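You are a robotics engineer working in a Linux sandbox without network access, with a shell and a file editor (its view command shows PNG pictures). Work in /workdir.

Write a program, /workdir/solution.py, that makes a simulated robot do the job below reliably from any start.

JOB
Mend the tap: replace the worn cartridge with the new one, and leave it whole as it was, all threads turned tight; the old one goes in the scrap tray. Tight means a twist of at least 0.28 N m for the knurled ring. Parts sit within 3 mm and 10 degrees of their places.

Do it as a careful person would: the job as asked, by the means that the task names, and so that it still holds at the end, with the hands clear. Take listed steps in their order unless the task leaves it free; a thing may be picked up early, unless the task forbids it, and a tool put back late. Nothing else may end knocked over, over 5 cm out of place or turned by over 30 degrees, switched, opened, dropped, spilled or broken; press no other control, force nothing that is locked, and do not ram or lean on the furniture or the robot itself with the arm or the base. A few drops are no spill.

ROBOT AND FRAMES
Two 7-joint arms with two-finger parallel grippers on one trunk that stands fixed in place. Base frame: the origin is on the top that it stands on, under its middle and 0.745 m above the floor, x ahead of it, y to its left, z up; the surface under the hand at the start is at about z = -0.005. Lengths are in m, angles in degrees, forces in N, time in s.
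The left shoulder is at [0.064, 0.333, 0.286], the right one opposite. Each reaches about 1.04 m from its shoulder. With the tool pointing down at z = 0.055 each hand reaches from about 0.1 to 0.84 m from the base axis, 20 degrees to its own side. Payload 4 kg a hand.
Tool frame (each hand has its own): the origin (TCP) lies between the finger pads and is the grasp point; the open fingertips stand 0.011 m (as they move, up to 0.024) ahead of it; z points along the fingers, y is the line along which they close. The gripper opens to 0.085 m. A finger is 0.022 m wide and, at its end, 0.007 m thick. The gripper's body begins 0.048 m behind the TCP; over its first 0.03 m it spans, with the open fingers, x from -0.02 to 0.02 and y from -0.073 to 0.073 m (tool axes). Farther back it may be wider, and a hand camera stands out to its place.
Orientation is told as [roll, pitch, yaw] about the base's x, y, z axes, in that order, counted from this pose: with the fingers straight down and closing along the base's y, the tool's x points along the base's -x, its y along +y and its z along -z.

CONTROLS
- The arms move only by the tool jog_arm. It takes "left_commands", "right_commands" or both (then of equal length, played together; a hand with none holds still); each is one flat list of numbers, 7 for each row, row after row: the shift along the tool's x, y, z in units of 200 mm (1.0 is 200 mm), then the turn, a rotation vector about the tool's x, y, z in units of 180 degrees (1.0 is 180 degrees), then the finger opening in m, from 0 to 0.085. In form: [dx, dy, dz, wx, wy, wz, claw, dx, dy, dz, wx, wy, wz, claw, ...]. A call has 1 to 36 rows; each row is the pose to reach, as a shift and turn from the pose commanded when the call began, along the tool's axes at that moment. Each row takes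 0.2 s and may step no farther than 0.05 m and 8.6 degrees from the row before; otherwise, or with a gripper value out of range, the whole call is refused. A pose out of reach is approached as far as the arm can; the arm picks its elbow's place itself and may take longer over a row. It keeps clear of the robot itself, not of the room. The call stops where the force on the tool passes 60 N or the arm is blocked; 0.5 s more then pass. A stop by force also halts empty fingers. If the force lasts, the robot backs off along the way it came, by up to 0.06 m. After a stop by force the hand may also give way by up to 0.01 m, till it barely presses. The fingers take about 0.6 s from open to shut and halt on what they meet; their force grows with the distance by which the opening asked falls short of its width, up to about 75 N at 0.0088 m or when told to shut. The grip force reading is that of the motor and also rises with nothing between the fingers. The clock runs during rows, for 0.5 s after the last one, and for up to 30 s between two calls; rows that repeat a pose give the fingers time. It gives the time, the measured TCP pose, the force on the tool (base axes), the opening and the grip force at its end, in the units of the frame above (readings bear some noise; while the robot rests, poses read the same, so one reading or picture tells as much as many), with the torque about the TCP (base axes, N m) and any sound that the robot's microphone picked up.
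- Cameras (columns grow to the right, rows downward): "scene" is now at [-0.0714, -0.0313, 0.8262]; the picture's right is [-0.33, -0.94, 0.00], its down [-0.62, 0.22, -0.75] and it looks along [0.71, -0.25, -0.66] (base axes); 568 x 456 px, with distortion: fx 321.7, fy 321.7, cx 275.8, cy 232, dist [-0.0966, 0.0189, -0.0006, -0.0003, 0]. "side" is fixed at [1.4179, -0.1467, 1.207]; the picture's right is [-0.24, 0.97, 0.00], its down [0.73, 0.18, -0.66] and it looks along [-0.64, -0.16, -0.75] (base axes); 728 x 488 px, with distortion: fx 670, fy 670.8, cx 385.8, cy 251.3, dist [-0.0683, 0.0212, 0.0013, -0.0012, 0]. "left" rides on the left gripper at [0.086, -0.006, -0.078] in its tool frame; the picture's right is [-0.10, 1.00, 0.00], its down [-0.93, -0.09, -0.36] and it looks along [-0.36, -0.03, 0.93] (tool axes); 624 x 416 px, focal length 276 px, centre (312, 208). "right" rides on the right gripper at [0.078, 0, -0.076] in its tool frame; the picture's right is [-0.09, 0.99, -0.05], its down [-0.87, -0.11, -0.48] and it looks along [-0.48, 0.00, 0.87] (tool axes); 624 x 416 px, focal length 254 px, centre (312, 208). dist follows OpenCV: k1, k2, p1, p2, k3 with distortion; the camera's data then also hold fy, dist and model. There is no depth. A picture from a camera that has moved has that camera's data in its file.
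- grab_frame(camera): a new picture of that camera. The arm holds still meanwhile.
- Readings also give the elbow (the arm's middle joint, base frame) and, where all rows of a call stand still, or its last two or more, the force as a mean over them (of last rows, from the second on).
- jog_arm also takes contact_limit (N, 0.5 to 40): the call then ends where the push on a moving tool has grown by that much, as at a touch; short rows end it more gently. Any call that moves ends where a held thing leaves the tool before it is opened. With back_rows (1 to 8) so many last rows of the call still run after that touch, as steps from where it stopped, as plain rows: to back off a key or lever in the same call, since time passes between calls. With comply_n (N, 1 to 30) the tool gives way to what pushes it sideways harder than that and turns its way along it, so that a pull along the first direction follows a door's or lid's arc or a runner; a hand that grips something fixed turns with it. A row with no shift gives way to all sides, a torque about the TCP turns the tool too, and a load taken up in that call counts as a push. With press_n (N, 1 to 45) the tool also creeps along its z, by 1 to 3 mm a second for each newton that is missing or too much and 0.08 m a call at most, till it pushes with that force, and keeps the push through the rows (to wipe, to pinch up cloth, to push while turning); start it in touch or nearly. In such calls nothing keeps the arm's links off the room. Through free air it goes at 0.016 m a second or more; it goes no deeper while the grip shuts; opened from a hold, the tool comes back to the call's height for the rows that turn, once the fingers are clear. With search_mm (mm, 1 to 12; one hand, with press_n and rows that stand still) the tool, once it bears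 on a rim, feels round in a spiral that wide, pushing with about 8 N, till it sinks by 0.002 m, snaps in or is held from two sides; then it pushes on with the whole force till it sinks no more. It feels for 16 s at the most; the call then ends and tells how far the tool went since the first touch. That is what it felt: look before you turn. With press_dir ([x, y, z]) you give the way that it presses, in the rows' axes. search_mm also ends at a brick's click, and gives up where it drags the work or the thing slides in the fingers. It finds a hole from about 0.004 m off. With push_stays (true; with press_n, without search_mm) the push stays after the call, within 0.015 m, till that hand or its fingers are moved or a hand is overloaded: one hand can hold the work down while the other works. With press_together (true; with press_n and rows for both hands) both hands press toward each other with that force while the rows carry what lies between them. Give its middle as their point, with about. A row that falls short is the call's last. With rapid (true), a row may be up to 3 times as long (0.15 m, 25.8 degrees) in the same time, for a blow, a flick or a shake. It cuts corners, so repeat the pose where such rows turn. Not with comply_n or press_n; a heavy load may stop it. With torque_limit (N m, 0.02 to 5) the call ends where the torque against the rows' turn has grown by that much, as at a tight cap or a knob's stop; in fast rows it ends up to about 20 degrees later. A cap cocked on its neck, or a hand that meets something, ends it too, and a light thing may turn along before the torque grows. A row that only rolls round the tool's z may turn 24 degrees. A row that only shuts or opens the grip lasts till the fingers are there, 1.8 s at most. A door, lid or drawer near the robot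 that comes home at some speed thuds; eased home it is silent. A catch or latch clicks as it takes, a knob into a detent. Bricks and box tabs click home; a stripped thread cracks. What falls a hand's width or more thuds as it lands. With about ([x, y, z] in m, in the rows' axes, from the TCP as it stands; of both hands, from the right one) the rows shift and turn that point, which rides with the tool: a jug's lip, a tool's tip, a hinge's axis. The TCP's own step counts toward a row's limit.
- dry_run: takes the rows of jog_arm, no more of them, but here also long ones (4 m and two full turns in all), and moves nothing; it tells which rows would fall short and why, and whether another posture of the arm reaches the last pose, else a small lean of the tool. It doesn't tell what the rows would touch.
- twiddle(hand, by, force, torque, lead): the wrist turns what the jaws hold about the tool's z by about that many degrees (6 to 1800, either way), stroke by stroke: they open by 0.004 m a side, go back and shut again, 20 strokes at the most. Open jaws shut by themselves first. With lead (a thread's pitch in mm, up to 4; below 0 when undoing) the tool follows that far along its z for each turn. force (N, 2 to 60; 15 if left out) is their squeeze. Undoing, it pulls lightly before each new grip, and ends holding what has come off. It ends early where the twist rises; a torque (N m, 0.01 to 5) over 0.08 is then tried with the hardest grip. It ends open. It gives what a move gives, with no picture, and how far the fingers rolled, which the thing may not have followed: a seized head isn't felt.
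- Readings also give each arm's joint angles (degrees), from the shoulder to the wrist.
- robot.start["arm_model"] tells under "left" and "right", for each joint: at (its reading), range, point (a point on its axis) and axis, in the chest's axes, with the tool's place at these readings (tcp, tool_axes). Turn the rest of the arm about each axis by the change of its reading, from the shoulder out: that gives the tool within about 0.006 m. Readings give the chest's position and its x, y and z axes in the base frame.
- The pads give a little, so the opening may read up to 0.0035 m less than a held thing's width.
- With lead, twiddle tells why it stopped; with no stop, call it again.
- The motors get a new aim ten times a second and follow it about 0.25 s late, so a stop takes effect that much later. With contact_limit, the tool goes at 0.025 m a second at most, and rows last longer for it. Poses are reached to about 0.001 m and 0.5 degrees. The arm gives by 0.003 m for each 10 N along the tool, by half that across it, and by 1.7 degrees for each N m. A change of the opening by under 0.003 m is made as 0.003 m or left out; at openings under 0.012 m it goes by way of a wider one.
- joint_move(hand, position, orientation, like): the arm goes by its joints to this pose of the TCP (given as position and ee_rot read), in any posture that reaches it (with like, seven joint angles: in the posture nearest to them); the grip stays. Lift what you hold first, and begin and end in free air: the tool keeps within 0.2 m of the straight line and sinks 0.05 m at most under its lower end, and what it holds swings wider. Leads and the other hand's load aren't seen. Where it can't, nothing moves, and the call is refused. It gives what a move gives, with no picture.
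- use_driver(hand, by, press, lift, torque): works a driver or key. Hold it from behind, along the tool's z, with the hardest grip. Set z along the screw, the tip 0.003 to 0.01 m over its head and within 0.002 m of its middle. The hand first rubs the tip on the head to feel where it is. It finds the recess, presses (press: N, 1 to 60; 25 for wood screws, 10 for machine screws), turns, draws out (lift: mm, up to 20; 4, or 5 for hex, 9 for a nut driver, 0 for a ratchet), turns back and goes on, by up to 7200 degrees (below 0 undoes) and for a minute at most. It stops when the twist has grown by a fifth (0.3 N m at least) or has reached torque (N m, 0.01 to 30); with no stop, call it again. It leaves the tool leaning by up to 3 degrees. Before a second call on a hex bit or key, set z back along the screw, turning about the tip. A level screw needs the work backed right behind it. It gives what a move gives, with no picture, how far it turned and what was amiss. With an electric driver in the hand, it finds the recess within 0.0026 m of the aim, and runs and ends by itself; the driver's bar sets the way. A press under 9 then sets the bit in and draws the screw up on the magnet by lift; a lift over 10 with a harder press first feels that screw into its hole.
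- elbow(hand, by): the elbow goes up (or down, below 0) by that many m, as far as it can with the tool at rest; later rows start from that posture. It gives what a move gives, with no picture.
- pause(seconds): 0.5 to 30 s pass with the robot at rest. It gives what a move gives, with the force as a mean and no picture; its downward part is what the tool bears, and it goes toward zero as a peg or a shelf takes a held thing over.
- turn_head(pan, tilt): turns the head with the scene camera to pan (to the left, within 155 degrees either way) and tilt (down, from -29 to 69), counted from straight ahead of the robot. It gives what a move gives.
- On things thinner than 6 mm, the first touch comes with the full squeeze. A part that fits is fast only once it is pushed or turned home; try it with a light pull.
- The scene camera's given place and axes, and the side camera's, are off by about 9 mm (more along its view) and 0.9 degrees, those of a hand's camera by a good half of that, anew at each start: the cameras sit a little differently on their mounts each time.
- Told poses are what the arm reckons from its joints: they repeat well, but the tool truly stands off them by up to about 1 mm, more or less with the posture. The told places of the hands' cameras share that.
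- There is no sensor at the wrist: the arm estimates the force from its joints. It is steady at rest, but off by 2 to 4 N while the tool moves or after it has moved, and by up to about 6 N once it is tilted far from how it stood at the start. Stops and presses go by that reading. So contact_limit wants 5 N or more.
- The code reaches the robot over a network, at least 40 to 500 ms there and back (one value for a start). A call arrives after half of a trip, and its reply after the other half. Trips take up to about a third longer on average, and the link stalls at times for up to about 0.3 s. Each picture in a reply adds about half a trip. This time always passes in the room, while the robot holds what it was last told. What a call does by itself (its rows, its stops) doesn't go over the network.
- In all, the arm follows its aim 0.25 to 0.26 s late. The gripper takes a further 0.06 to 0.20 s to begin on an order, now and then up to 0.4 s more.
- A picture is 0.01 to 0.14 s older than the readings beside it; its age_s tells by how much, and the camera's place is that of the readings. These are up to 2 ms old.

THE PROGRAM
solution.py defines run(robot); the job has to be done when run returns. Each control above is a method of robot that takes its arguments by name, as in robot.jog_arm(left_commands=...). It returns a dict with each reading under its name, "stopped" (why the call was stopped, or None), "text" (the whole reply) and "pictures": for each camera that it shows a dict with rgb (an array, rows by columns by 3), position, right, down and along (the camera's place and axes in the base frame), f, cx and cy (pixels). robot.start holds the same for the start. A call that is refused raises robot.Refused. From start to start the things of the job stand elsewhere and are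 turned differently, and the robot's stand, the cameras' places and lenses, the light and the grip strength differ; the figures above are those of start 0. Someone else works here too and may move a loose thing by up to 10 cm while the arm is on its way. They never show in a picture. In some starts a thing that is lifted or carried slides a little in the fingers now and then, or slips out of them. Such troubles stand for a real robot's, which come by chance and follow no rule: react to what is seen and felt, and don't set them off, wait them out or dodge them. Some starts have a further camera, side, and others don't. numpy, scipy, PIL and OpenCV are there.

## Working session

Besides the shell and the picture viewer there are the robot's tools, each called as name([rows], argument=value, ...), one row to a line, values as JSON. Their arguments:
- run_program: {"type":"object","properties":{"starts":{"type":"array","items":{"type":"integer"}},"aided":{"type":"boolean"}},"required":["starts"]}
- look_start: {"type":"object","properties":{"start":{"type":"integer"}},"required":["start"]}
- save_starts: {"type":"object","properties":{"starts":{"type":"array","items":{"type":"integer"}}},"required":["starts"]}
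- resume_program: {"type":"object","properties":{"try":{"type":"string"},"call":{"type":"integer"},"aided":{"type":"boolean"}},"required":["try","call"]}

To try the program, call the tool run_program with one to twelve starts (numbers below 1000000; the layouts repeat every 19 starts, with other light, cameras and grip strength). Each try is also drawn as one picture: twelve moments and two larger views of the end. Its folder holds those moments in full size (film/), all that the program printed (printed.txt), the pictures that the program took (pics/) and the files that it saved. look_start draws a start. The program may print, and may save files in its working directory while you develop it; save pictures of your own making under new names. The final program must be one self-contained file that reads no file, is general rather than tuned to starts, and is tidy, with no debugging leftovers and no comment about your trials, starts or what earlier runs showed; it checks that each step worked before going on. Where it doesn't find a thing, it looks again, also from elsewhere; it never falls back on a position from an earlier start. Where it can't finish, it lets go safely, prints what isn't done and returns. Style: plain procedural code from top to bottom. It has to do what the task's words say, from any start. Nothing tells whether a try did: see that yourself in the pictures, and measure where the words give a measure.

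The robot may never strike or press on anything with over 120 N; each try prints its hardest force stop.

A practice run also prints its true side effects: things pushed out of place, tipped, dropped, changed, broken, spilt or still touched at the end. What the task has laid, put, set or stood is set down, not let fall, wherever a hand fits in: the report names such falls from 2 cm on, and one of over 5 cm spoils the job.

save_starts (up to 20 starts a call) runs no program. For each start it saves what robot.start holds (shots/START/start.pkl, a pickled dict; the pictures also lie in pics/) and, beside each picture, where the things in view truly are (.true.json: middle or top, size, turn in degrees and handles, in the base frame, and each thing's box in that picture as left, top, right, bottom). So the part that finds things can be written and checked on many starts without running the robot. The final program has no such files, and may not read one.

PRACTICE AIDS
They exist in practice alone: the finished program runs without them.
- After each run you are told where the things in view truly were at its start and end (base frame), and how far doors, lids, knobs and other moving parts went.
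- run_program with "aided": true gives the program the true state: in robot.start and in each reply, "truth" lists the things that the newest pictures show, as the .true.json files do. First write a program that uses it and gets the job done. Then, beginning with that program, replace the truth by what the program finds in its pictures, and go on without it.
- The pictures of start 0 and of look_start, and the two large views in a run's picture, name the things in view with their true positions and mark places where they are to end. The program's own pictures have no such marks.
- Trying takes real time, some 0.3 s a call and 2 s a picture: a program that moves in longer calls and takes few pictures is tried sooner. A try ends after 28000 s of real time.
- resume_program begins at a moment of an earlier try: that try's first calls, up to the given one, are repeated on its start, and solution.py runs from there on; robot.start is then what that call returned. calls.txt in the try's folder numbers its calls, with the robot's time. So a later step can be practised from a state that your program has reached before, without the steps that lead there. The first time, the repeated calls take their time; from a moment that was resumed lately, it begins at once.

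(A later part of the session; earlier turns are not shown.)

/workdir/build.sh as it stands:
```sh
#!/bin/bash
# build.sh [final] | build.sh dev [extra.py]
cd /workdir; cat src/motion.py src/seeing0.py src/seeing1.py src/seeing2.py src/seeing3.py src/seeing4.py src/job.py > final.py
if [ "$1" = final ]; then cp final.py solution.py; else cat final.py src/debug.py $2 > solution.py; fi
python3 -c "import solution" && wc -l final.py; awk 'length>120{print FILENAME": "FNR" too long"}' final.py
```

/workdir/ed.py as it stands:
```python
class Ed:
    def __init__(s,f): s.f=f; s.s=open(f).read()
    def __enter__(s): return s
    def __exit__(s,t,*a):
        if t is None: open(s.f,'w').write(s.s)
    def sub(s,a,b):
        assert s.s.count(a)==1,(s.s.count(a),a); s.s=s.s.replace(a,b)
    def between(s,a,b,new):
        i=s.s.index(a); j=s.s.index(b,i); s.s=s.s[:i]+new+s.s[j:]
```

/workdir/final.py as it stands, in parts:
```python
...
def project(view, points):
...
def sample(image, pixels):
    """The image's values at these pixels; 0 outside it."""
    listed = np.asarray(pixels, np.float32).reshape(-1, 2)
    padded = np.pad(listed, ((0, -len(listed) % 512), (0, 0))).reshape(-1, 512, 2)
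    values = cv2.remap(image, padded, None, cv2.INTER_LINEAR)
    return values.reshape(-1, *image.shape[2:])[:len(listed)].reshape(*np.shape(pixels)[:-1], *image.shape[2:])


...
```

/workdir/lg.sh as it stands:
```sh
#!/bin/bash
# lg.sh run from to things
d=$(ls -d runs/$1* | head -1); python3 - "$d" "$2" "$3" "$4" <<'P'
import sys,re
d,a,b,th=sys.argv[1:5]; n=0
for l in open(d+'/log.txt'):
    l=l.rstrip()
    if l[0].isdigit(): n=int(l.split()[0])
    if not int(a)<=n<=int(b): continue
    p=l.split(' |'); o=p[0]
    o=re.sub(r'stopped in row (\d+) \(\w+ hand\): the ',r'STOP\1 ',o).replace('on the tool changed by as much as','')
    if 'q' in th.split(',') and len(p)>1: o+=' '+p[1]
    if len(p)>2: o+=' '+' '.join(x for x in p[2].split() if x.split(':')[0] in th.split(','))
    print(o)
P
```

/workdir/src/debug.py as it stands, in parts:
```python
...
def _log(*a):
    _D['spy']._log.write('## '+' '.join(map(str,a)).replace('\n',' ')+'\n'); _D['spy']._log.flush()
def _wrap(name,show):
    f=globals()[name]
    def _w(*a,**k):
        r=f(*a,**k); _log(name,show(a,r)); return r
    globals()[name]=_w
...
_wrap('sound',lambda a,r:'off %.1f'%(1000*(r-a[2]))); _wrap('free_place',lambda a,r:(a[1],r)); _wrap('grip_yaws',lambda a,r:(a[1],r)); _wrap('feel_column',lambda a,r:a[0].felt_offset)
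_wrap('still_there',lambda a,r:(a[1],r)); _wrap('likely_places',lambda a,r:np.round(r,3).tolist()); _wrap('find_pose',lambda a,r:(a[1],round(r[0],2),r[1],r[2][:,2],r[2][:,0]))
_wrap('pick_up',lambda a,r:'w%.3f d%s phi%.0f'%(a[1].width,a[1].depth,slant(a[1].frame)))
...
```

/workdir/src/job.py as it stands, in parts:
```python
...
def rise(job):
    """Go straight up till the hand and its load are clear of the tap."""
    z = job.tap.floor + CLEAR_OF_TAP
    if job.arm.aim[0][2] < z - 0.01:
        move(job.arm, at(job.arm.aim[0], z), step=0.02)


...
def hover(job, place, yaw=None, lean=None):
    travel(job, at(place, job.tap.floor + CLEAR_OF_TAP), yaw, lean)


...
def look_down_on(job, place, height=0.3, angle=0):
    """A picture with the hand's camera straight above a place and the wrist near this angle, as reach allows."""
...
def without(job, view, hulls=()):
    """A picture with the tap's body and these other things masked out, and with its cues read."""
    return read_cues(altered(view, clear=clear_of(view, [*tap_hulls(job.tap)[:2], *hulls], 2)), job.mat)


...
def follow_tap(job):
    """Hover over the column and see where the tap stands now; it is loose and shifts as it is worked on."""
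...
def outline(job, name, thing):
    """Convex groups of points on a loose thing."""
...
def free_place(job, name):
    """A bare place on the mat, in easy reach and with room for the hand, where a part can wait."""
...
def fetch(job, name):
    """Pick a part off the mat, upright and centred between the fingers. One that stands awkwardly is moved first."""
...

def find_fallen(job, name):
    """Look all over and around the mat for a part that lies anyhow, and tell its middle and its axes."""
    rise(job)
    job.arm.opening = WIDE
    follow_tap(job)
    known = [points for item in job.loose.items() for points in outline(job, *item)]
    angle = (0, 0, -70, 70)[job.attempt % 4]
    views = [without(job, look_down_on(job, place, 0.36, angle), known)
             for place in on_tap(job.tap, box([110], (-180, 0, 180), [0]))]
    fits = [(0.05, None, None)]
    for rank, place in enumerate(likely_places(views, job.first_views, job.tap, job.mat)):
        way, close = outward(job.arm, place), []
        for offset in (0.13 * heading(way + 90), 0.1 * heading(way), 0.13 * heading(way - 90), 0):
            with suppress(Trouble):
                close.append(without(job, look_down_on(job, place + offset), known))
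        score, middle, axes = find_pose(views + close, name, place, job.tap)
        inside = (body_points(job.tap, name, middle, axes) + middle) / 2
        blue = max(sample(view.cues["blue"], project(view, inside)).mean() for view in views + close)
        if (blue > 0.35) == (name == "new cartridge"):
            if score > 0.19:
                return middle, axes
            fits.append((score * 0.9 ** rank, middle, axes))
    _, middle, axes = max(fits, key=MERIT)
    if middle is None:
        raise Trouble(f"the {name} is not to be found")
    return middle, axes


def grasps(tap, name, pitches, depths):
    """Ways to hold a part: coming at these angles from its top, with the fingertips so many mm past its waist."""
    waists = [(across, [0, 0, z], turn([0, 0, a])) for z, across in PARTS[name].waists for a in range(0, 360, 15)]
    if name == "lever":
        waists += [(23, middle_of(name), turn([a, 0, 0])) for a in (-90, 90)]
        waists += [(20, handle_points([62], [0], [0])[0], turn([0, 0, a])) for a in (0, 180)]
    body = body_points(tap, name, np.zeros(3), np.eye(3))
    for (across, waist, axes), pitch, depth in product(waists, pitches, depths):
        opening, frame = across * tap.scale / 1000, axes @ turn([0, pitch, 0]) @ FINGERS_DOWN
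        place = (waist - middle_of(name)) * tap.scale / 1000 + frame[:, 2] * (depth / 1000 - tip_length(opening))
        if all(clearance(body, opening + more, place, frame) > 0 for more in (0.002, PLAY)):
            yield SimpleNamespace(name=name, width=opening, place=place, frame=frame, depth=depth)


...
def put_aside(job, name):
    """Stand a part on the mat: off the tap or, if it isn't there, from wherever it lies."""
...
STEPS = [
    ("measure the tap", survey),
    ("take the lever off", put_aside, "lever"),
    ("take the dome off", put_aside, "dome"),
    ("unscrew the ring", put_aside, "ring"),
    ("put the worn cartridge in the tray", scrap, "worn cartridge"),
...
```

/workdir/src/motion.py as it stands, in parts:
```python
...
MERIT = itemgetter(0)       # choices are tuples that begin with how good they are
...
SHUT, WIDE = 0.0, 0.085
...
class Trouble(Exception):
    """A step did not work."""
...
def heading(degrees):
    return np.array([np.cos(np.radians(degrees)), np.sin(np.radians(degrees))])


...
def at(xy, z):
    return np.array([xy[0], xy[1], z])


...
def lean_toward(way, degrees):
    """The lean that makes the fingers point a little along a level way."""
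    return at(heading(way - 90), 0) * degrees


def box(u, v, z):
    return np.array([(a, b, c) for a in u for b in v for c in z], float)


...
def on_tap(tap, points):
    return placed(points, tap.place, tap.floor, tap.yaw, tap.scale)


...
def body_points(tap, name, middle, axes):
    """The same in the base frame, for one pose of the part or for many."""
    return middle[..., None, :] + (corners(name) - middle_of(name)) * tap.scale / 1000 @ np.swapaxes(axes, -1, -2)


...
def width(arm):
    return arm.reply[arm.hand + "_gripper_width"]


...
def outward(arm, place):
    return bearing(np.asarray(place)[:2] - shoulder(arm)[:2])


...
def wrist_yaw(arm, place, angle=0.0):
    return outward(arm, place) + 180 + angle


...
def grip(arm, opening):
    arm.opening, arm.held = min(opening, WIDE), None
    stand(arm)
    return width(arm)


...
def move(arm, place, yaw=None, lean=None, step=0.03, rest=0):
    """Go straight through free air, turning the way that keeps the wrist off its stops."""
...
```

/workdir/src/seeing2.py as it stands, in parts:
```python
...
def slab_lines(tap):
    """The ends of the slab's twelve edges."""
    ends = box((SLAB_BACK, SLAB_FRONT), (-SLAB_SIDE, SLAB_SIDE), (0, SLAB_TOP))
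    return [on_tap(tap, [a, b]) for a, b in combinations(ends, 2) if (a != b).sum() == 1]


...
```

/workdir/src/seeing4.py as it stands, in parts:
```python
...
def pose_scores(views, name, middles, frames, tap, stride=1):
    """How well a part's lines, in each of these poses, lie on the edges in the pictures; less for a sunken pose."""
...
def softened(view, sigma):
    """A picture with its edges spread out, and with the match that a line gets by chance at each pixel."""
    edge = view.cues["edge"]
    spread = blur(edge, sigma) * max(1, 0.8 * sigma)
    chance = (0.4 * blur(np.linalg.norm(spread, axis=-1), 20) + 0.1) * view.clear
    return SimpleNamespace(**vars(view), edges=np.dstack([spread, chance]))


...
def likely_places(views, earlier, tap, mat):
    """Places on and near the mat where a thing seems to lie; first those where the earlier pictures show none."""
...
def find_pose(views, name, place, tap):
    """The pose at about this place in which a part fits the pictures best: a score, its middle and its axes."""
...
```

```bash
cd /workdir && python3 - <<'E'
from ed import Ed
with Ed('src/job.py') as e:
    e.between("def find_fallen","def grasps(",'''def examine(job, name, place, views, known):
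    """Look at a place from all round, and tell how surely the part lies there, with its middle and its axes."""
    way, views = outward(job.arm, place), list(views)
    for offset in (0.13 * heading(way + 90), 0.1 * heading(way), 0.13 * heading(way - 90), 0):
        with suppress(Trouble):
            views.append(without(job, look_down_on(job, place + offset), known))
    score, middle, axes = find_pose(views, name, place, job.tap)
    inside = (body_points(job.tap, name, middle, axes) + middle) / 2
    blue = max(sample(view.cues["blue"], project(view, inside)).mean() for view in views) > 0.35
    if name == "new cartridge":
        return score * blue, middle, axes
    at_first = pose_scores([softened(view, 0.5) for view in job.first_views], name, middle[None], axes[None], job.tap)
    return (score - max(at_first[0] + 0.05, 0)) * (not blue), middle, axes


def find_fallen(job, name):
    """Look all over and around the mat for a part that lies anyhow, and tell its middle and its axes."""
    rise(job)
    job.arm.opening = WIDE
    follow_tap(job)
    known = slab_lines(job.tap) + [points for item in job.loose.items() for points in outline(job, *item)]
    views = [without(job, look_down_on(job, place, 0.36, (0, 0, -70, 70)[job.attempt % 4]), known)
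             for place in on_tap(job.tap, box([110], (-180, 0, 180), [0]))]
    fits = []
    for rank, place in enumerate(likely_places(views, job.first_views, job.tap, job.mat)):
        score, middle, axes = examine(job, name, place, views, known)
        fits.append((score * 0.9 ** rank, middle, axes))
        if fits[-1][0] > (0.13 if job.attempt < 2 else 0.18):
            break
    score, middle, axes = max(fits, key=MERIT)
    if score < 0.05:
        raise Trouble(f"the {name} is not to be found")
    return middle, axes


''')
with Ed('src/debug.py') as e:
    e.sub("_wrap('find_pose'","_wrap('examine'")
E
cat > e6.py <<'E'

import random
def _drop(job,name):
    rng=_D.setdefault('rng',random.Random(int(job.tap.scale*1e6))); arm=job.arm
    put_aside(job,name); fetch(job,name); p=free_place(job,name); y=wrist_yaw(arm,p); hover(job,p,y)
    o=outward(arm,p); side=rng.choice([-1,1])
    move(arm,at(p,0.22),y,lean_toward(o+90*side,rng.choice([55,70])),rest=1)
    grip(arm,width(arm)+0.012); _log('DROP',name); hover(job,p,y)
STEPS[4:4]=[s for k,n in enumerate(('lever','dome','lever','dome','new cartridge','ring')) for s in (('drop %d'%k,_drop,n),('recover %d'%k,put_aside,n))]
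E
./build.sh dev e6.py
```

```text
1813 final.py
```

run_program(starts=[70,75,38,21,73,83,87,74], aided=true)

```text
start 70: the program ran to its end; ended at 1501 s after 719 calls; force stops 0; side effects: mixer lever on the floor; picture: runs/030_start70/film.png
truly, at the start (base frame, m): new cartridge middle [0.574, -0.083, 0.039], turned -48.0 degrees; chrome dome middle [0.45, -0.254, 0.122], turned 57.0 degrees; tap lever middle [0.475, -0.27, 0.147], turned 57.0 degrees; scrap tray top [0.71, -0.075, 0.01], turned -13.0 degrees; tap leaflet middle [0.252, -0.028, 0.124], turned 66.0 degrees; mixer tap middle [0.477, -0.271, 0.059], turned 57.0 degrees; tap repair board middle [0.498, -0.278, 0.003], turned 53.0 degrees
truly, at the end (base frame, m): new cartridge middle [0.574, -0.083, 0.039], turned -48.0 degrees; knurled ring middle [0.649, -0.2, 0.014], turned 16.0 degrees; chrome dome middle [0.377, -0.515, 0.015], turned -101.0 degrees; tap lever middle [0.314, -0.685, -0.73], turned 93.0 degrees; worn cartridge middle [0.451, -0.254, 0.113], turned 57.0 degrees; scrap tray top [0.707, -0.082, 0.01], turned -23.0 degrees; scrap tray middle [0.707, -0.082, 0.017], turned -23.0 degrees; mixer tap middle [0.477, -0.271, 0.059], turned 57.0 degrees; tap repair board middle [0.498, -0.278, 0.003], turned 53.0 degrees
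Trying to recover 2: the fingers missed the lever. [361]
Trying to recover 2: the fingers missed the lever. [442]
Trying to recover 2: the fingers missed the lever. [522]
Trying to recover 2: the fingers missed the lever. [601]
Trying to recover 2: the fingers missed the lever. [637]
Trying to recover 2: the fingers missed the lever. [716]
Not done: recover 2; drop 3; recover 3; drop 4; recover 4; drop 5; recover 5; put the worn cartridge in the tray; put the new cartridge in; screw the ring tight; put the dome on; put the lever on; check the whole tap. [719]

start 75: the program ran to its end; ended at 1550 s after 639 calls; force stops 0; side effects: mixer dome on the floor; picture: runs/030_start75/film.png
truly, at the start (base frame, m): new cartridge middle [0.374, 0.466, 0.038], turned -108.0 degrees; chrome dome middle [0.412, 0.294, 0.121], turned 148.0 degrees; tap lever middle [0.428, 0.319, 0.147], turned 148.0 degrees; scrap tray top [0.246, 0.51, 0.008], turned 30.0 degrees; tap leaflet middle [0.312, 0.065, 0.139], turned 139.0 degrees; mixer tap middle [0.429, 0.322, 0.058], turned 148.0 degrees; tap repair board middle [0.454, 0.332, 0.001], turned 137.0 degrees
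truly, at the end (base frame, m): new cartridge middle [0.374, 0.466, 0.038], turned -108.0 degrees; knurled ring middle [0.654, 0.214, 0.012], turned -151.0 degrees; chrome dome middle [1.375, -0.405, -0.733], turned 26.0 degrees; tap lever middle [0.556, 0.214, 0.017], turned 146.0 degrees; worn cartridge middle [0.41, 0.294, 0.112], turned 147.0 degrees; scrap tray top [0.246, 0.51, 0.008], turned 30.0 degrees; scrap tray middle [0.246, 0.51, 0.016], turned 30.0 degrees; mixer tap middle [0.428, 0.321, 0.058], turned 147.0 degrees; tap repair board middle [0.454, 0.332, 0.001], turned 137.0 degrees; tap leaflet middle [0.312, 0.064, 0.139], turned 139.0 degrees
Trying to drop 1: the fingers missed the dome. [276]
Trying to drop 1: the dome is not to be found. [350]
Trying to drop 1: the dome is not to be found. [424]
Trying to drop 1: the dome is not to be found. [494]
Trying to drop 1: the dome is not to be found. [566]
Trying to drop 1: the dome is not to be found. [638]
Not done: drop 1; recover 1; drop 2; recover 2; drop 3; recover 3; drop 4; recover 4; drop 5; recover 5; put the worn cartridge in the tray; put the new cartridge in; screw the ring tight; put the dome on; put the lever on; check the whole tap. [639]

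start 38: the program ran to its end; ended at 2381 s after 1191 calls; force stops 0; side effects: mixer lever was dropped, not set down; mixer nut was dropped, not set down; picture: runs/030_start38/film.png
truly, at the start (base frame, m): new cartridge middle [0.829, -0.392, 0.038], turned -100.0 degrees; chrome dome middle [0.607, -0.399, 0.127], turned 46.0 degrees; tap lever middle [0.63, -0.421, 0.154], turned 46.0 degrees; scrap tray top [0.767, -0.267, 0.006], turned 38.0 degrees; tap leaflet middle [0.436, -0.155, 0.131], turned 56.0 degrees; mixer tap middle [0.632, -0.423, 0.06], turned 46.0 degrees; tap repair board middle [0.634, -0.439, -0.001], turned 51.0 degrees
truly, at the end (base frame, m): new cartridge middle [0.545, -0.632, 0.021], turned -29.0 degrees; chrome dome middle [0.589, -0.611, 0.013], turned -47.0 degrees; tap lever middle [0.483, -0.528, 0.017], turned 40.0 degrees; scrap tray top [0.767, -0.267, 0.006], turned 38.0 degrees; scrap tray middle [0.767, -0.267, 0.013], turned 38.0 degrees; mixer tap middle [0.632, -0.423, 0.06], turned 46.0 degrees; tap repair board middle [0.635, -0.439, -0.001], turned 51.0 degrees; tap leaflet middle [0.436, -0.155, 0.131], turned 56.0 degrees
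Trying to put the worn cartridge in the tray: the fingers missed the worn cartridge. [828]
Trying to put the worn cartridge in the tray: the worn cartridge is not to be found. [901]
Trying to put the worn cartridge in the tray: the worn cartridge is not to be found. [970]
Trying to put the worn cartridge in the tray: the worn cartridge is not to be found. [1038]
Trying to put the worn cartridge in the tray: the fingers missed the worn cartridge. [1118]
Trying to put the worn cartridge in the tray: the worn cartridge is not to be found. [1190]
Not done: put the worn cartridge in the tray; put the new cartridge in; screw the ring tight; put the dome on; put the lever on; check the whole tap. [1191]

start 21: the program ran to its end; ended at 2417 s after 1238 calls; force stops 0; side effects: none; picture: runs/030_start21/film.png
truly, at the start (base frame, m): new cartridge middle [0.576, 0.22, 0.039], turned 103.0 degrees; chrome dome middle [0.423, -0.022, 0.123], turned 100.0 degrees; tap lever middle [0.453, -0.017, 0.148], turned 100.0 degrees; scrap tray top [0.356, 0.231, 0.009], turned 79.0 degrees; mixer tap middle [0.456, -0.016, 0.059], turned 100.0 degrees; tap repair board middle [0.455, -0.016, 0.002], turned 90.0 degrees; tap leaflet middle [0.154, 0.057, 0.121], turned 91.0 degrees; scrap tray middle [0.356, 0.231, 0.016], turned 79.0 degrees
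truly, at the end (base frame, m): new cartridge middle [0.535, 0.123, 0.039], turned 153.0 degrees; knurled ring middle [0.413, -0.184, 0.013], turned 95.0 degrees; chrome dome middle [0.357, 0.117, 0.015], turned 119.0 degrees; tap lever middle [0.478, 0.218, 0.019], turned 104.0 degrees; scrap tray top [0.356, 0.232, 0.009], turned 79.0 degrees; mixer tap middle [0.456, -0.016, 0.059], turned 100.0 degrees; tap repair board middle [0.455, -0.016, 0.002], turned 90.0 degrees
Trying to recover 0: the fingers missed the lever. [231]
Trying to get clear: the lever does not stand where it was put. [241]
Trying to recover 2: the lever slipped out of the fingers. [553]
Trying to recover 4: the arm fell short of a pose. [693]
Trying to get clear: the arm fell short of a pose. [696]
Trying to put the worn cartridge in the tray: the worn cartridge is not to be found. [883]
Trying to put the worn cartridge in the tray: the fingers missed the worn cartridge. [957]
Trying to put the worn cartridge in the tray: the worn cartridge is not to be found. [1030]
Trying to put the worn cartridge in the tray: the worn cartridge is not to be found. [1100]
Trying to put the worn cartridge in the tray: the worn cartridge is not to be found. [1167]
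Trying to put the worn cartridge in the tray: the worn cartridge is not to be found. [1236]
Not done: put the worn cartridge in the tray; put the new cartridge in; screw the ring tight; put the dome on; put the lever on; check the whole tap. [1237]

start 73: the program ran to its end; ended at 1381 s after 707 calls; force stops 0; side effects: none; picture: runs/030_start73/film.png
truly, at the start (base frame, m): new cartridge middle [0.343, 0.23, 0.038], turned 81.0 degrees; chrome dome middle [0.437, 0.253, 0.129], turned 117.0 degrees; tap lever middle [0.466, 0.268, 0.157], turned 117.0 degrees; scrap tray top [0.336, 0.45, 0.005], turned 19.0 degrees; tap leaflet middle [0.212, 0.058, 0.131], turned 115.0 degrees; mixer tap middle [0.469, 0.269, 0.06], turned 117.0 degrees; tap repair board middle [0.477, 0.255, -0.002], turned 126.0 degrees; scrap tray middle [0.336, 0.45, 0.012], turned 19.0 degrees
truly, at the end (base frame, m): new cartridge middle [0.344, 0.23, 0.038], turned 81.0 degrees; knurled ring middle [0.467, 0.464, 0.01], turned 81.0 degrees; chrome dome middle [0.554, 0.005, 0.012], turned -118.0 degrees; tap lever middle [0.565, 0.123, 0.016], turned 125.0 degrees; worn cartridge middle [0.439, 0.254, 0.119], turned 117.0 degrees; scrap tray top [0.336, 0.45, 0.005], turned 19.0 degrees; mixer tap middle [0.469, 0.27, 0.06], turned 117.0 degrees; tap repair board middle [0.478, 0.255, -0.002], turned 126.0 degrees; tap leaflet middle [0.211, 0.058, 0.131], turned 115.0 degrees
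Trying to recover 2: the fingers missed the lever. [393]
Trying to drop 3: the arm fell short of a pose. [494]
Trying to drop 3: the arm fell short of a pose. [528]
Trying to drop 3: the arm fell short of a pose. [608]
Trying to drop 3: the arm fell short of a pose. [644]
Trying to drop 3: the arm fell short of a pose. [675]
Trying to drop 3: the arm fell short of a pose. [706]
Not done: drop 3; recover 3; drop 4; recover 4; drop 5; recover 5; put the worn cartridge in the tray; put the new cartridge in; screw the ring tight; put the dome on; put the lever on; check the whole tap. [707]

start 83: the program ran to its end; ended at 1063 s after 576 calls; force stops 0; side effects: none; picture: runs/030_start83/film.png
truly, at the start (base frame, m): new cartridge middle [0.417, 0.47, 0.041], turned 71.0 degrees; chrome dome middle [0.405, 0.245, 0.125], turned 123.0 degrees; tap lever middle [0.43, 0.262, 0.15], turned 123.0 degrees; scrap tray top [0.223, 0.402, 0.01], turned -120.0 degrees; tap leaflet middle [0.264, 0.022, 0.128], turned 130.0 degrees; mixer tap middle [0.432, 0.263, 0.061], turned 123.0 degrees; tap repair board middle [0.463, 0.262, 0.003], turned 132.0 degrees; scrap tray middle [0.223, 0.402, 0.017], turned -120.0 degrees
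truly, at the end (base frame, m): new cartridge middle [0.417, 0.47, 0.041], turned 71.0 degrees; knurled ring middle [0.489, 0.097, 0.015], turned 44.0 degrees; chrome dome middle [0.625, 0.217, 0.016], turned -131.0 degrees; tap lever middle [0.49, 0.139, 0.018], turned 83.0 degrees; worn cartridge middle [0.406, 0.247, 0.115], turned 124.0 degrees; scrap tray top [0.223, 0.402, 0.01], turned -120.0 degrees; mixer tap middle [0.432, 0.264, 0.061], turned 123.0 degrees; tap repair board middle [0.464, 0.263, 0.003], turned 132.0 degrees; tap leaflet middle [0.264, 0.022, 0.128], turned 130.0 degrees
Trying to drop 2: the lever is not to be found. [389]
Trying to drop 2: the fingers missed the lever. [425]
Trying to drop 2: the fingers missed the lever. [463]
Trying to drop 2: the fingers missed the lever. [501]
Trying to drop 2: the fingers missed the lever. [537]
Trying to drop 2: the fingers missed the lever. [573]
Not done: drop 2; recover 2; drop 3; recover 3; drop 4; recover 4; drop 5; recover 5; put the worn cartridge in the tray; put the new cartridge in; screw the ring tight; put the dome on; put the lever on; check the whole tap. [576]

start 87: the program ran to its end; ended at 1977 s after 890 calls; force stops 0; side effects: mixer lever on the floor; picture: runs/030_start87/film.png
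truly, at the start (base frame, m): new cartridge middle [0.626, -0.351, 0.037], turned 28.0 degrees; chrome dome middle [0.353, -0.412, 0.129], turned 46.0 degrees; tap lever middle [0.377, -0.435, 0.157], turned 46.0 degrees; scrap tray top [0.515, -0.238, 0.004], turned 47.0 degrees; tap leaflet middle [0.283, -0.109, 0.129], turned 42.0 degrees; mixer tap middle [0.379, -0.437, 0.059], turned 46.0 degrees; tap repair board middle [0.395, -0.47, -0.003], turned 37.0 degrees; scrap tray middle [0.515, -0.238, 0.011], turned 47.0 degrees
truly, at the end (base frame, m): new cartridge middle [0.627, -0.351, 0.037], turned 28.0 degrees; knurled ring middle [0.596, -0.476, 0.009], turned 161.0 degrees; chrome dome middle [0.36, -0.636, 0.011], turned 136.0 degrees; tap lever middle [-0.25, -0.769, -0.734], turned -50.0 degrees; worn cartridge middle [0.354, -0.414, 0.119], turned 46.0 degrees; scrap tray top [0.515, -0.239, 0.004], turned 47.0 degrees; scrap tray middle [0.515, -0.239, 0.011], turned 47.0 degrees; mixer tap middle [0.379, -0.438, 0.059], turned 46.0 degrees; tap repair board middle [0.396, -0.471, -0.003], turned 37.0 degrees
Trying to take the lever off: the lever slipped out of the fingers. [76]
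Trying to take the lever off: the fingers missed the lever. [183]
Trying to get clear: the lever does not stand where it was put. [193]
Trying to take the lever off: the lever slipped out of the fingers. [272]
Trying to recover 0: the lever is not to be found. [532]
Trying to recover 0: the lever is not to be found. [601]
Trying to recover 0: the lever is not to be found. [669]
Trying to recover 0: the fingers missed the lever. [746]
Trying to recover 0: the lever is not to be found. [818]
Trying to recover 0: the lever is not to be found. [889]
Not done: recover 0; drop 1; recover 1; drop 2; recover 2; drop 3; recover 3; drop 4; recover 4; drop 5; recover 5; put the worn cartridge in the tray; put the new cartridge in; screw the ring tight; put the dome on; put the lever on; check the whole tap. [890]

start 74: the program ran to its end; ended at 2594 s after 1180 calls; force stops 0; side effects: mixer nut on the floor; picture: runs/030_start74/film.png
truly, at the start (base frame, m): new cartridge middle [0.706, 0.061, 0.038], turned -125.0 degrees; chrome dome middle [0.55, -0.093, 0.126], turned 68.0 degrees; tap lever middle [0.579, -0.104, 0.153], turned 68.0 degrees; scrap tray top [0.614, 0.124, 0.007], turned 87.0 degrees; tap leaflet middle [0.255, -0.064, 0.124], turned 67.0 degrees; scrap tray middle [0.614, 0.124, 0.014], turned 87.0 degrees
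truly, at the end (base frame, m): new cartridge middle [0.622, -0.372, 0.019], turned -76.0 degrees; knurled ring middle [0.296, -1.056, -0.735], turned 177.0 degrees; chrome dome middle [0.487, -0.355, 0.013], turned -145.0 degrees; tap lever middle [0.507, -0.262, 0.017], turned 68.0 degrees; worn cartridge middle [0.589, -0.354, 0.038], turned 178.0 degrees; scrap tray top [0.619, 0.125, 0.007], turned 87.0 degrees; tap leaflet middle [0.255, -0.064, 0.124], turned 67.0 degrees; mixer tap middle [0.582, -0.106, 0.059], turned 68.0 degrees; tap repair board middle [0.582, -0.13, 0.0], turned 78.0 degrees
Trying to recover 5: the ring is not to be found. [815]
Trying to recover 5: the fingers missed the ring. [891]
Trying to recover 5: the fingers missed the ring. [970]
Trying to recover 5: the ring is not to be found. [1041]
Trying to recover 5: the ring is not to be found. [1110]
Trying to recover 5: the ring is not to be found. [1179]
Not done: recover 5; put the worn cartridge in the tray; put the new cartridge in; screw the ring tight; put the dome on; put the lever on; check the whole tap. [1180]
```

```bash
cd /workdir; cat > g.sh <<'E'
#!/bin/bash
./lg.sh $1 $2 $3 $4 | grep -v " pic \|raise_elbow\|look_down_on\|<swing\|swing<\|ease<\|find_round\|find_lever" | sed -E 's/ T \[[^]]*\]//; s/ t [0-9.]+//; s/np.float64//g; s/array//g; s/namespace//; s/([0-9])\.[0-9]([] ])/\1\2/g; s/force on the tool changed//' | cut -c1-${5:-170}; echo
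E
chmod +x g.sh; grep -n "STAGE put the worn\|STAGE drop 4\|STAGE recover 4" runs/030_start{21,38,74}/log.txt | cut -c1-120; for s in 21 38 74; do grep -oE "^[0-9]+ |worn:[-0-9,/]+" runs/030_start$s/log.txt | awk '/^[0-9]/{n=$1;next} {split($1,a,"[:,/]"); k=int(a[2]/15)" "int(a[3]/15)" "int(a[4]/30); if(k!=p) printf "%s %s; ", n,$1; p=k}' | cut -c1-400; echo; done
```

```text
runs/030_start21/log.txt:773:## STAGE drop 4 660 
runs/030_start21/log.txt:803:## STAGE recover 4 681 thud
runs/030_start21/log.txt:960:## STAGE put the worn cartridge in the tray 814 
runs/030_start38/log.txt:637:## STAGE drop 4 533 
runs/030_start38/log.txt:692:## STAGE recover 4 575 thud
runs/030_start38/log.txt:887:## STAGE put the worn cartridge in the tray 749 
runs/030_start74/log.txt:736:## STAGE drop 4 640 
runs/030_start74/log.txt:788:## STAGE recover 4 679 thud
56 worn:425,-22,113/100/0; 690 worn:425,-22,156/100/0; 691 worn:424,-22,187/100/0; 692 worn:549,145,187/-15/0; 693 worn:553,144,86/-23/6; 695 worn:547,145,108/-23/3; 696 worn:548,144,165/-23/4; 698 worn:548,145,186/-23/4; 699 worn:587,172,186/-18/3; 700 worn:586,171,62/-18/3; 701 worn:587,171,40/-18/3; 

57 worn:608,-400,117/46/0; 607 worn:607,-400,161/46/0; 618 worn:607,-400,182/46/0; 619 worn:506,-682,179/142/0; 620 worn:509,-684,57/143/0; 

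86 worn:551,-93,116/68/0; 708 worn:551,-94,159/70/0; 717 worn:552,-94,183/70/0; 718 worn:588,-354,182/178/0; 719 worn:588,-354,60/178/0; 720 worn:589,-354,38/178/0; 
```

```bash
cd /workdir && ./g.sh 030_start75 262 277 chro,leve; ./g.sh 030_start21 200 231 leve;  ./g.sh 030_start87 150 183 leve
```

```text
## still_there ('lever', np.True_)
## STAGE drop 1 262
263 move<rise<fetch [537 187 228] [-0 0 56] F [0 1 0] w 53   chro:1375,-405,-733/26/0 leve:556,214,17/146/0
## spot ('dome', None)
## spot ('dome', (place=([0.6521, 0.2135]), yaw=0))
## spot ('dome', (place=([0.6536, 0.2152]), yaw=0))
## grip_yaws ('dome', [(210.0), (120.0)])
270 move<travel<hover [653 214 227] [0 0 -150] F [-0 1 -0] w 85   chro:1375,-405,-733/26/0 leve:556,214,17/146/0
271 move<come_over<fetch [653 215 58] [0 0 -150] F [1 0 0] w 78   chro:1375,-405,-733/26/0 leve:556,214,17/146/0
## still_there ('dome', np.True_)
273 grip<fetch<_drop [653 215 58] [0 0 -150] F [0 1 -0] w 59   chro:1375,-405,-733/26/0 leve:556,214,17/146/0
274 slide<creep<touch_down [653 215 27] [0 0 -150] F [0 1 -0] w 59   chro:1375,-405,-733/26/0 leve:556,214,17/146/0
275 move<move_exactly<squeeze [653 215 28] [0 0 -150] F [0 1 -0] w 59   chro:1375,-405,-733/26/0 leve:556,214,17/146/0
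276 grip<squeeze<fetch [653 215 28] [0 0 -150] F [0 0 -0] w 37   chro:1375,-405,-733/26/0 leve:556,214,17/146/0
## PRINT Trying to drop 1: the fingers missed the dome.

206 move<move_exactly<hand_over [484 124 512] [-0 44 90] F [-0 1 0] w 22   leve:482,78,504/90/90
207 move<move_exactly<hand_over [480 90 521] [-18 49 66] F [-1 -1 -0] w 22   leve:471,44,518/100/102
208 move<move_exactly<hand_over [480 90 520] [-18 49 65] F [-1 -0 -0] w 22   leve:471,44,517/101/102
209 move<move_exactly<hand_over [480 91 520] [-18 49 65] F [-1 -0 0] w 22   leve:470,45,517/101/102
210 move<move_exactly<hand_over [454 -137 554] [-52 3 -177] F [2 -2 -1] w 32   leve:470,45,517/101/102
211 move<move_exactly<hand_over [454 -137 554] [-52 3 -177] F [2 -2 -1] w 32   leve:470,45,517/101/102
212 move<move_exactly<hand_over [455 -136 554] [-52 3 -177] F [1 -1 -1] w 32   leve:470,45,517/101/102
213 move<move_exactly<hand_over [479 12 459] [-18 49 65] F [-0 -1 -1] w 22   leve:470,-34,456/101/102
214 move<move_exactly<hand_over [454 -105 529] [-52 2 -177] F [1 -0 0] w 32   leve:470,-34,456/101/102
215 slide<creep<take [455 -77 506] [-52 2 -177] F [0 -1 1] w 32 STOP17 force on the tool change  leve:471,-32,453/101/102
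216 slide<creep<take [454 -76 506] [-52 2 -177] F [0 -3 1] w 32   leve:471,-31,453/101/102
217 slide<creep<take [455 -72 503] [-51 2 -178] F [0 -2 0] w 32 STOP5   leve:471,-28,450/101/102
218 slide<creep<take [454 -71 502] [-52 2 -177] F [1 -3 0] w 32   leve:471,-27,449/101/102
219 slide<creep<take [454 -67 499] [-51 2 -177] F [1 -1 1] w 32 STOP5   leve:472,-23,445/101/102
220 slide<creep<take [454 -66 499] [-51 2 -177] F [2 -3 2] w 32   leve:473,-22,445/101/102
221 slide<take<hand_over [454 -67 500] [-51 2 -177] F [1 -3 2] w 32   leve:473,-23,446/101/102
222 grip<take<hand_over [454 -67 500] [-51 2 -177] F [1 -3 2] w 32   leve:473,-23,446/101/102
223 slide<take<hand_over [454 -114 536] [-52 2 -177] F [0 -0 2] w 32   leve:473,-23,446/101/102
224 move<turn_over<stand_up [511 295 450] [5 1 164] F [1 -0 2] w 22   leve:537,281,413/-1/84
225 move<turn_over<stand_up [511 329 450] [-0 0 179] F [-1 -3 1] w 22   leve:538,327,412/-1/90
226 move<turn_over<stand_up [509 -330 450] [-0 -0 179] F [1 -0 1] w 32   leve:537,327,412/0/90
## PRINT Trying to recover 0: the fingers missed the lever.

150 move<move_exactly<pick_up [462 -413 129] [-4 -9 -111] F [-0 1 -0] w 37   leve:443,-446,75/68/90
151 slide<creep<take [456 -419 71] [-3 -9 -111] F [1 -0 0] w 37   leve:443,-446,75/68/90
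152 slide<take<pick_up [456 -419 72] [-3 -9 -111] F [1 -1 0] w 37   leve:443,-446,75/68/90
153 grip<take<pick_up [456 -419 73] [-3 -8 -111] F [2 -1 2] w 25   leve:443,-446,76/66/88
154 slide<pick_up<stand_up [463 -412 130] [-3 -8 -111] F [1 -2 -1] w 25   leve:448,-440,118/64/87
## pick_up w0.024 d9 phi90
155 move<rise<turn_over [462 -412 225] [0 0 -111] F [0 -0 -2] w 25   leve:449,-438,208/69/91
161 move<move_exactly<hand_over [488 -161 462] [-42 54 -137] F [0 -2 -1] w 25   leve:473,-157,432/-68/67
162 move<move_exactly<hand_over [481 -114 465] [-44 79 -134] F [-0 -1 1] w 25   leve:474,-100,434/-84/82
163 move<move_exactly<hand_over [481 -114 465] [-44 79 -134] F [-0 -1 1] w 25   leve:474,-100,434/-84/82
164 move<move_exactly<hand_over [482 -114 465] [-41 79 -131] F [-0 -1 0] w 25   leve:476,-101,434/-85/83
165 move<move_exactly<hand_over [482 116 465] [82 -7 179] F [2 -0 -1] w 56   leve:476,-101,434/-85/83
166 move<move_exactly<hand_over [482 115 464] [82 -7 -179] F [2 -1 -0] w 56   leve:476,-101,434/-85/83
167 move<move_exactly<hand_over [480 -14 452] [-44 79 -133] F [1 -1 2] w 25   leve:473,-1,422/-84/82
168 move<move_exactly<hand_over [480 -14 452] [-44 80 -134] F [0 -1 2] w 25   leve:474,-1,421/-84/83
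169 move<move_exactly<hand_over [481 75 460] [82 -7 -179] F [0 -0 -1] w 56   leve:474,-1,421/-84/83
170 slide<creep<take [481 25 453] [82 -7 -179] F [2 0 -2] w 56 STOP24   leve:474,-3,421/-84/83
171 slide<creep<take [481 24 453] [82 -7 -179] F [3 2 -2] w 57   leve:474,-4,421/-84/83
172 slide<take<hand_over [481 25 453] [82 -7 -179] F [3 1 -2] w 56   leve:474,-3,421/-84/83
173 grip<take<hand_over [481 25 453] [82 -7 -179] F [3 1 -2] w 56   leve:474,-3,421/-84/83
174 slide<take<hand_over [481 83 461] [82 -7 -179] F [2 -1 -0] w 56   leve:474,-3,421/-84/83
175 move<turn_over<stand_up [505 -263 449] [-17 5 -162] F [0 -0 0] w 25   leve:476,-264,428/-16/73
176 move<turn_over<stand_up [509 -329 449] [-0 0 -179] F [0 -0 -0] w 25   leve:480,-327,429/0/90
177 move<turn_over<stand_up [509 329 449] [0 0 -179] F [2 -0 0] w 56   leve:480,-327,429/0/90
## PRINT Trying to take the lever off: the fingers missed the lever.
```

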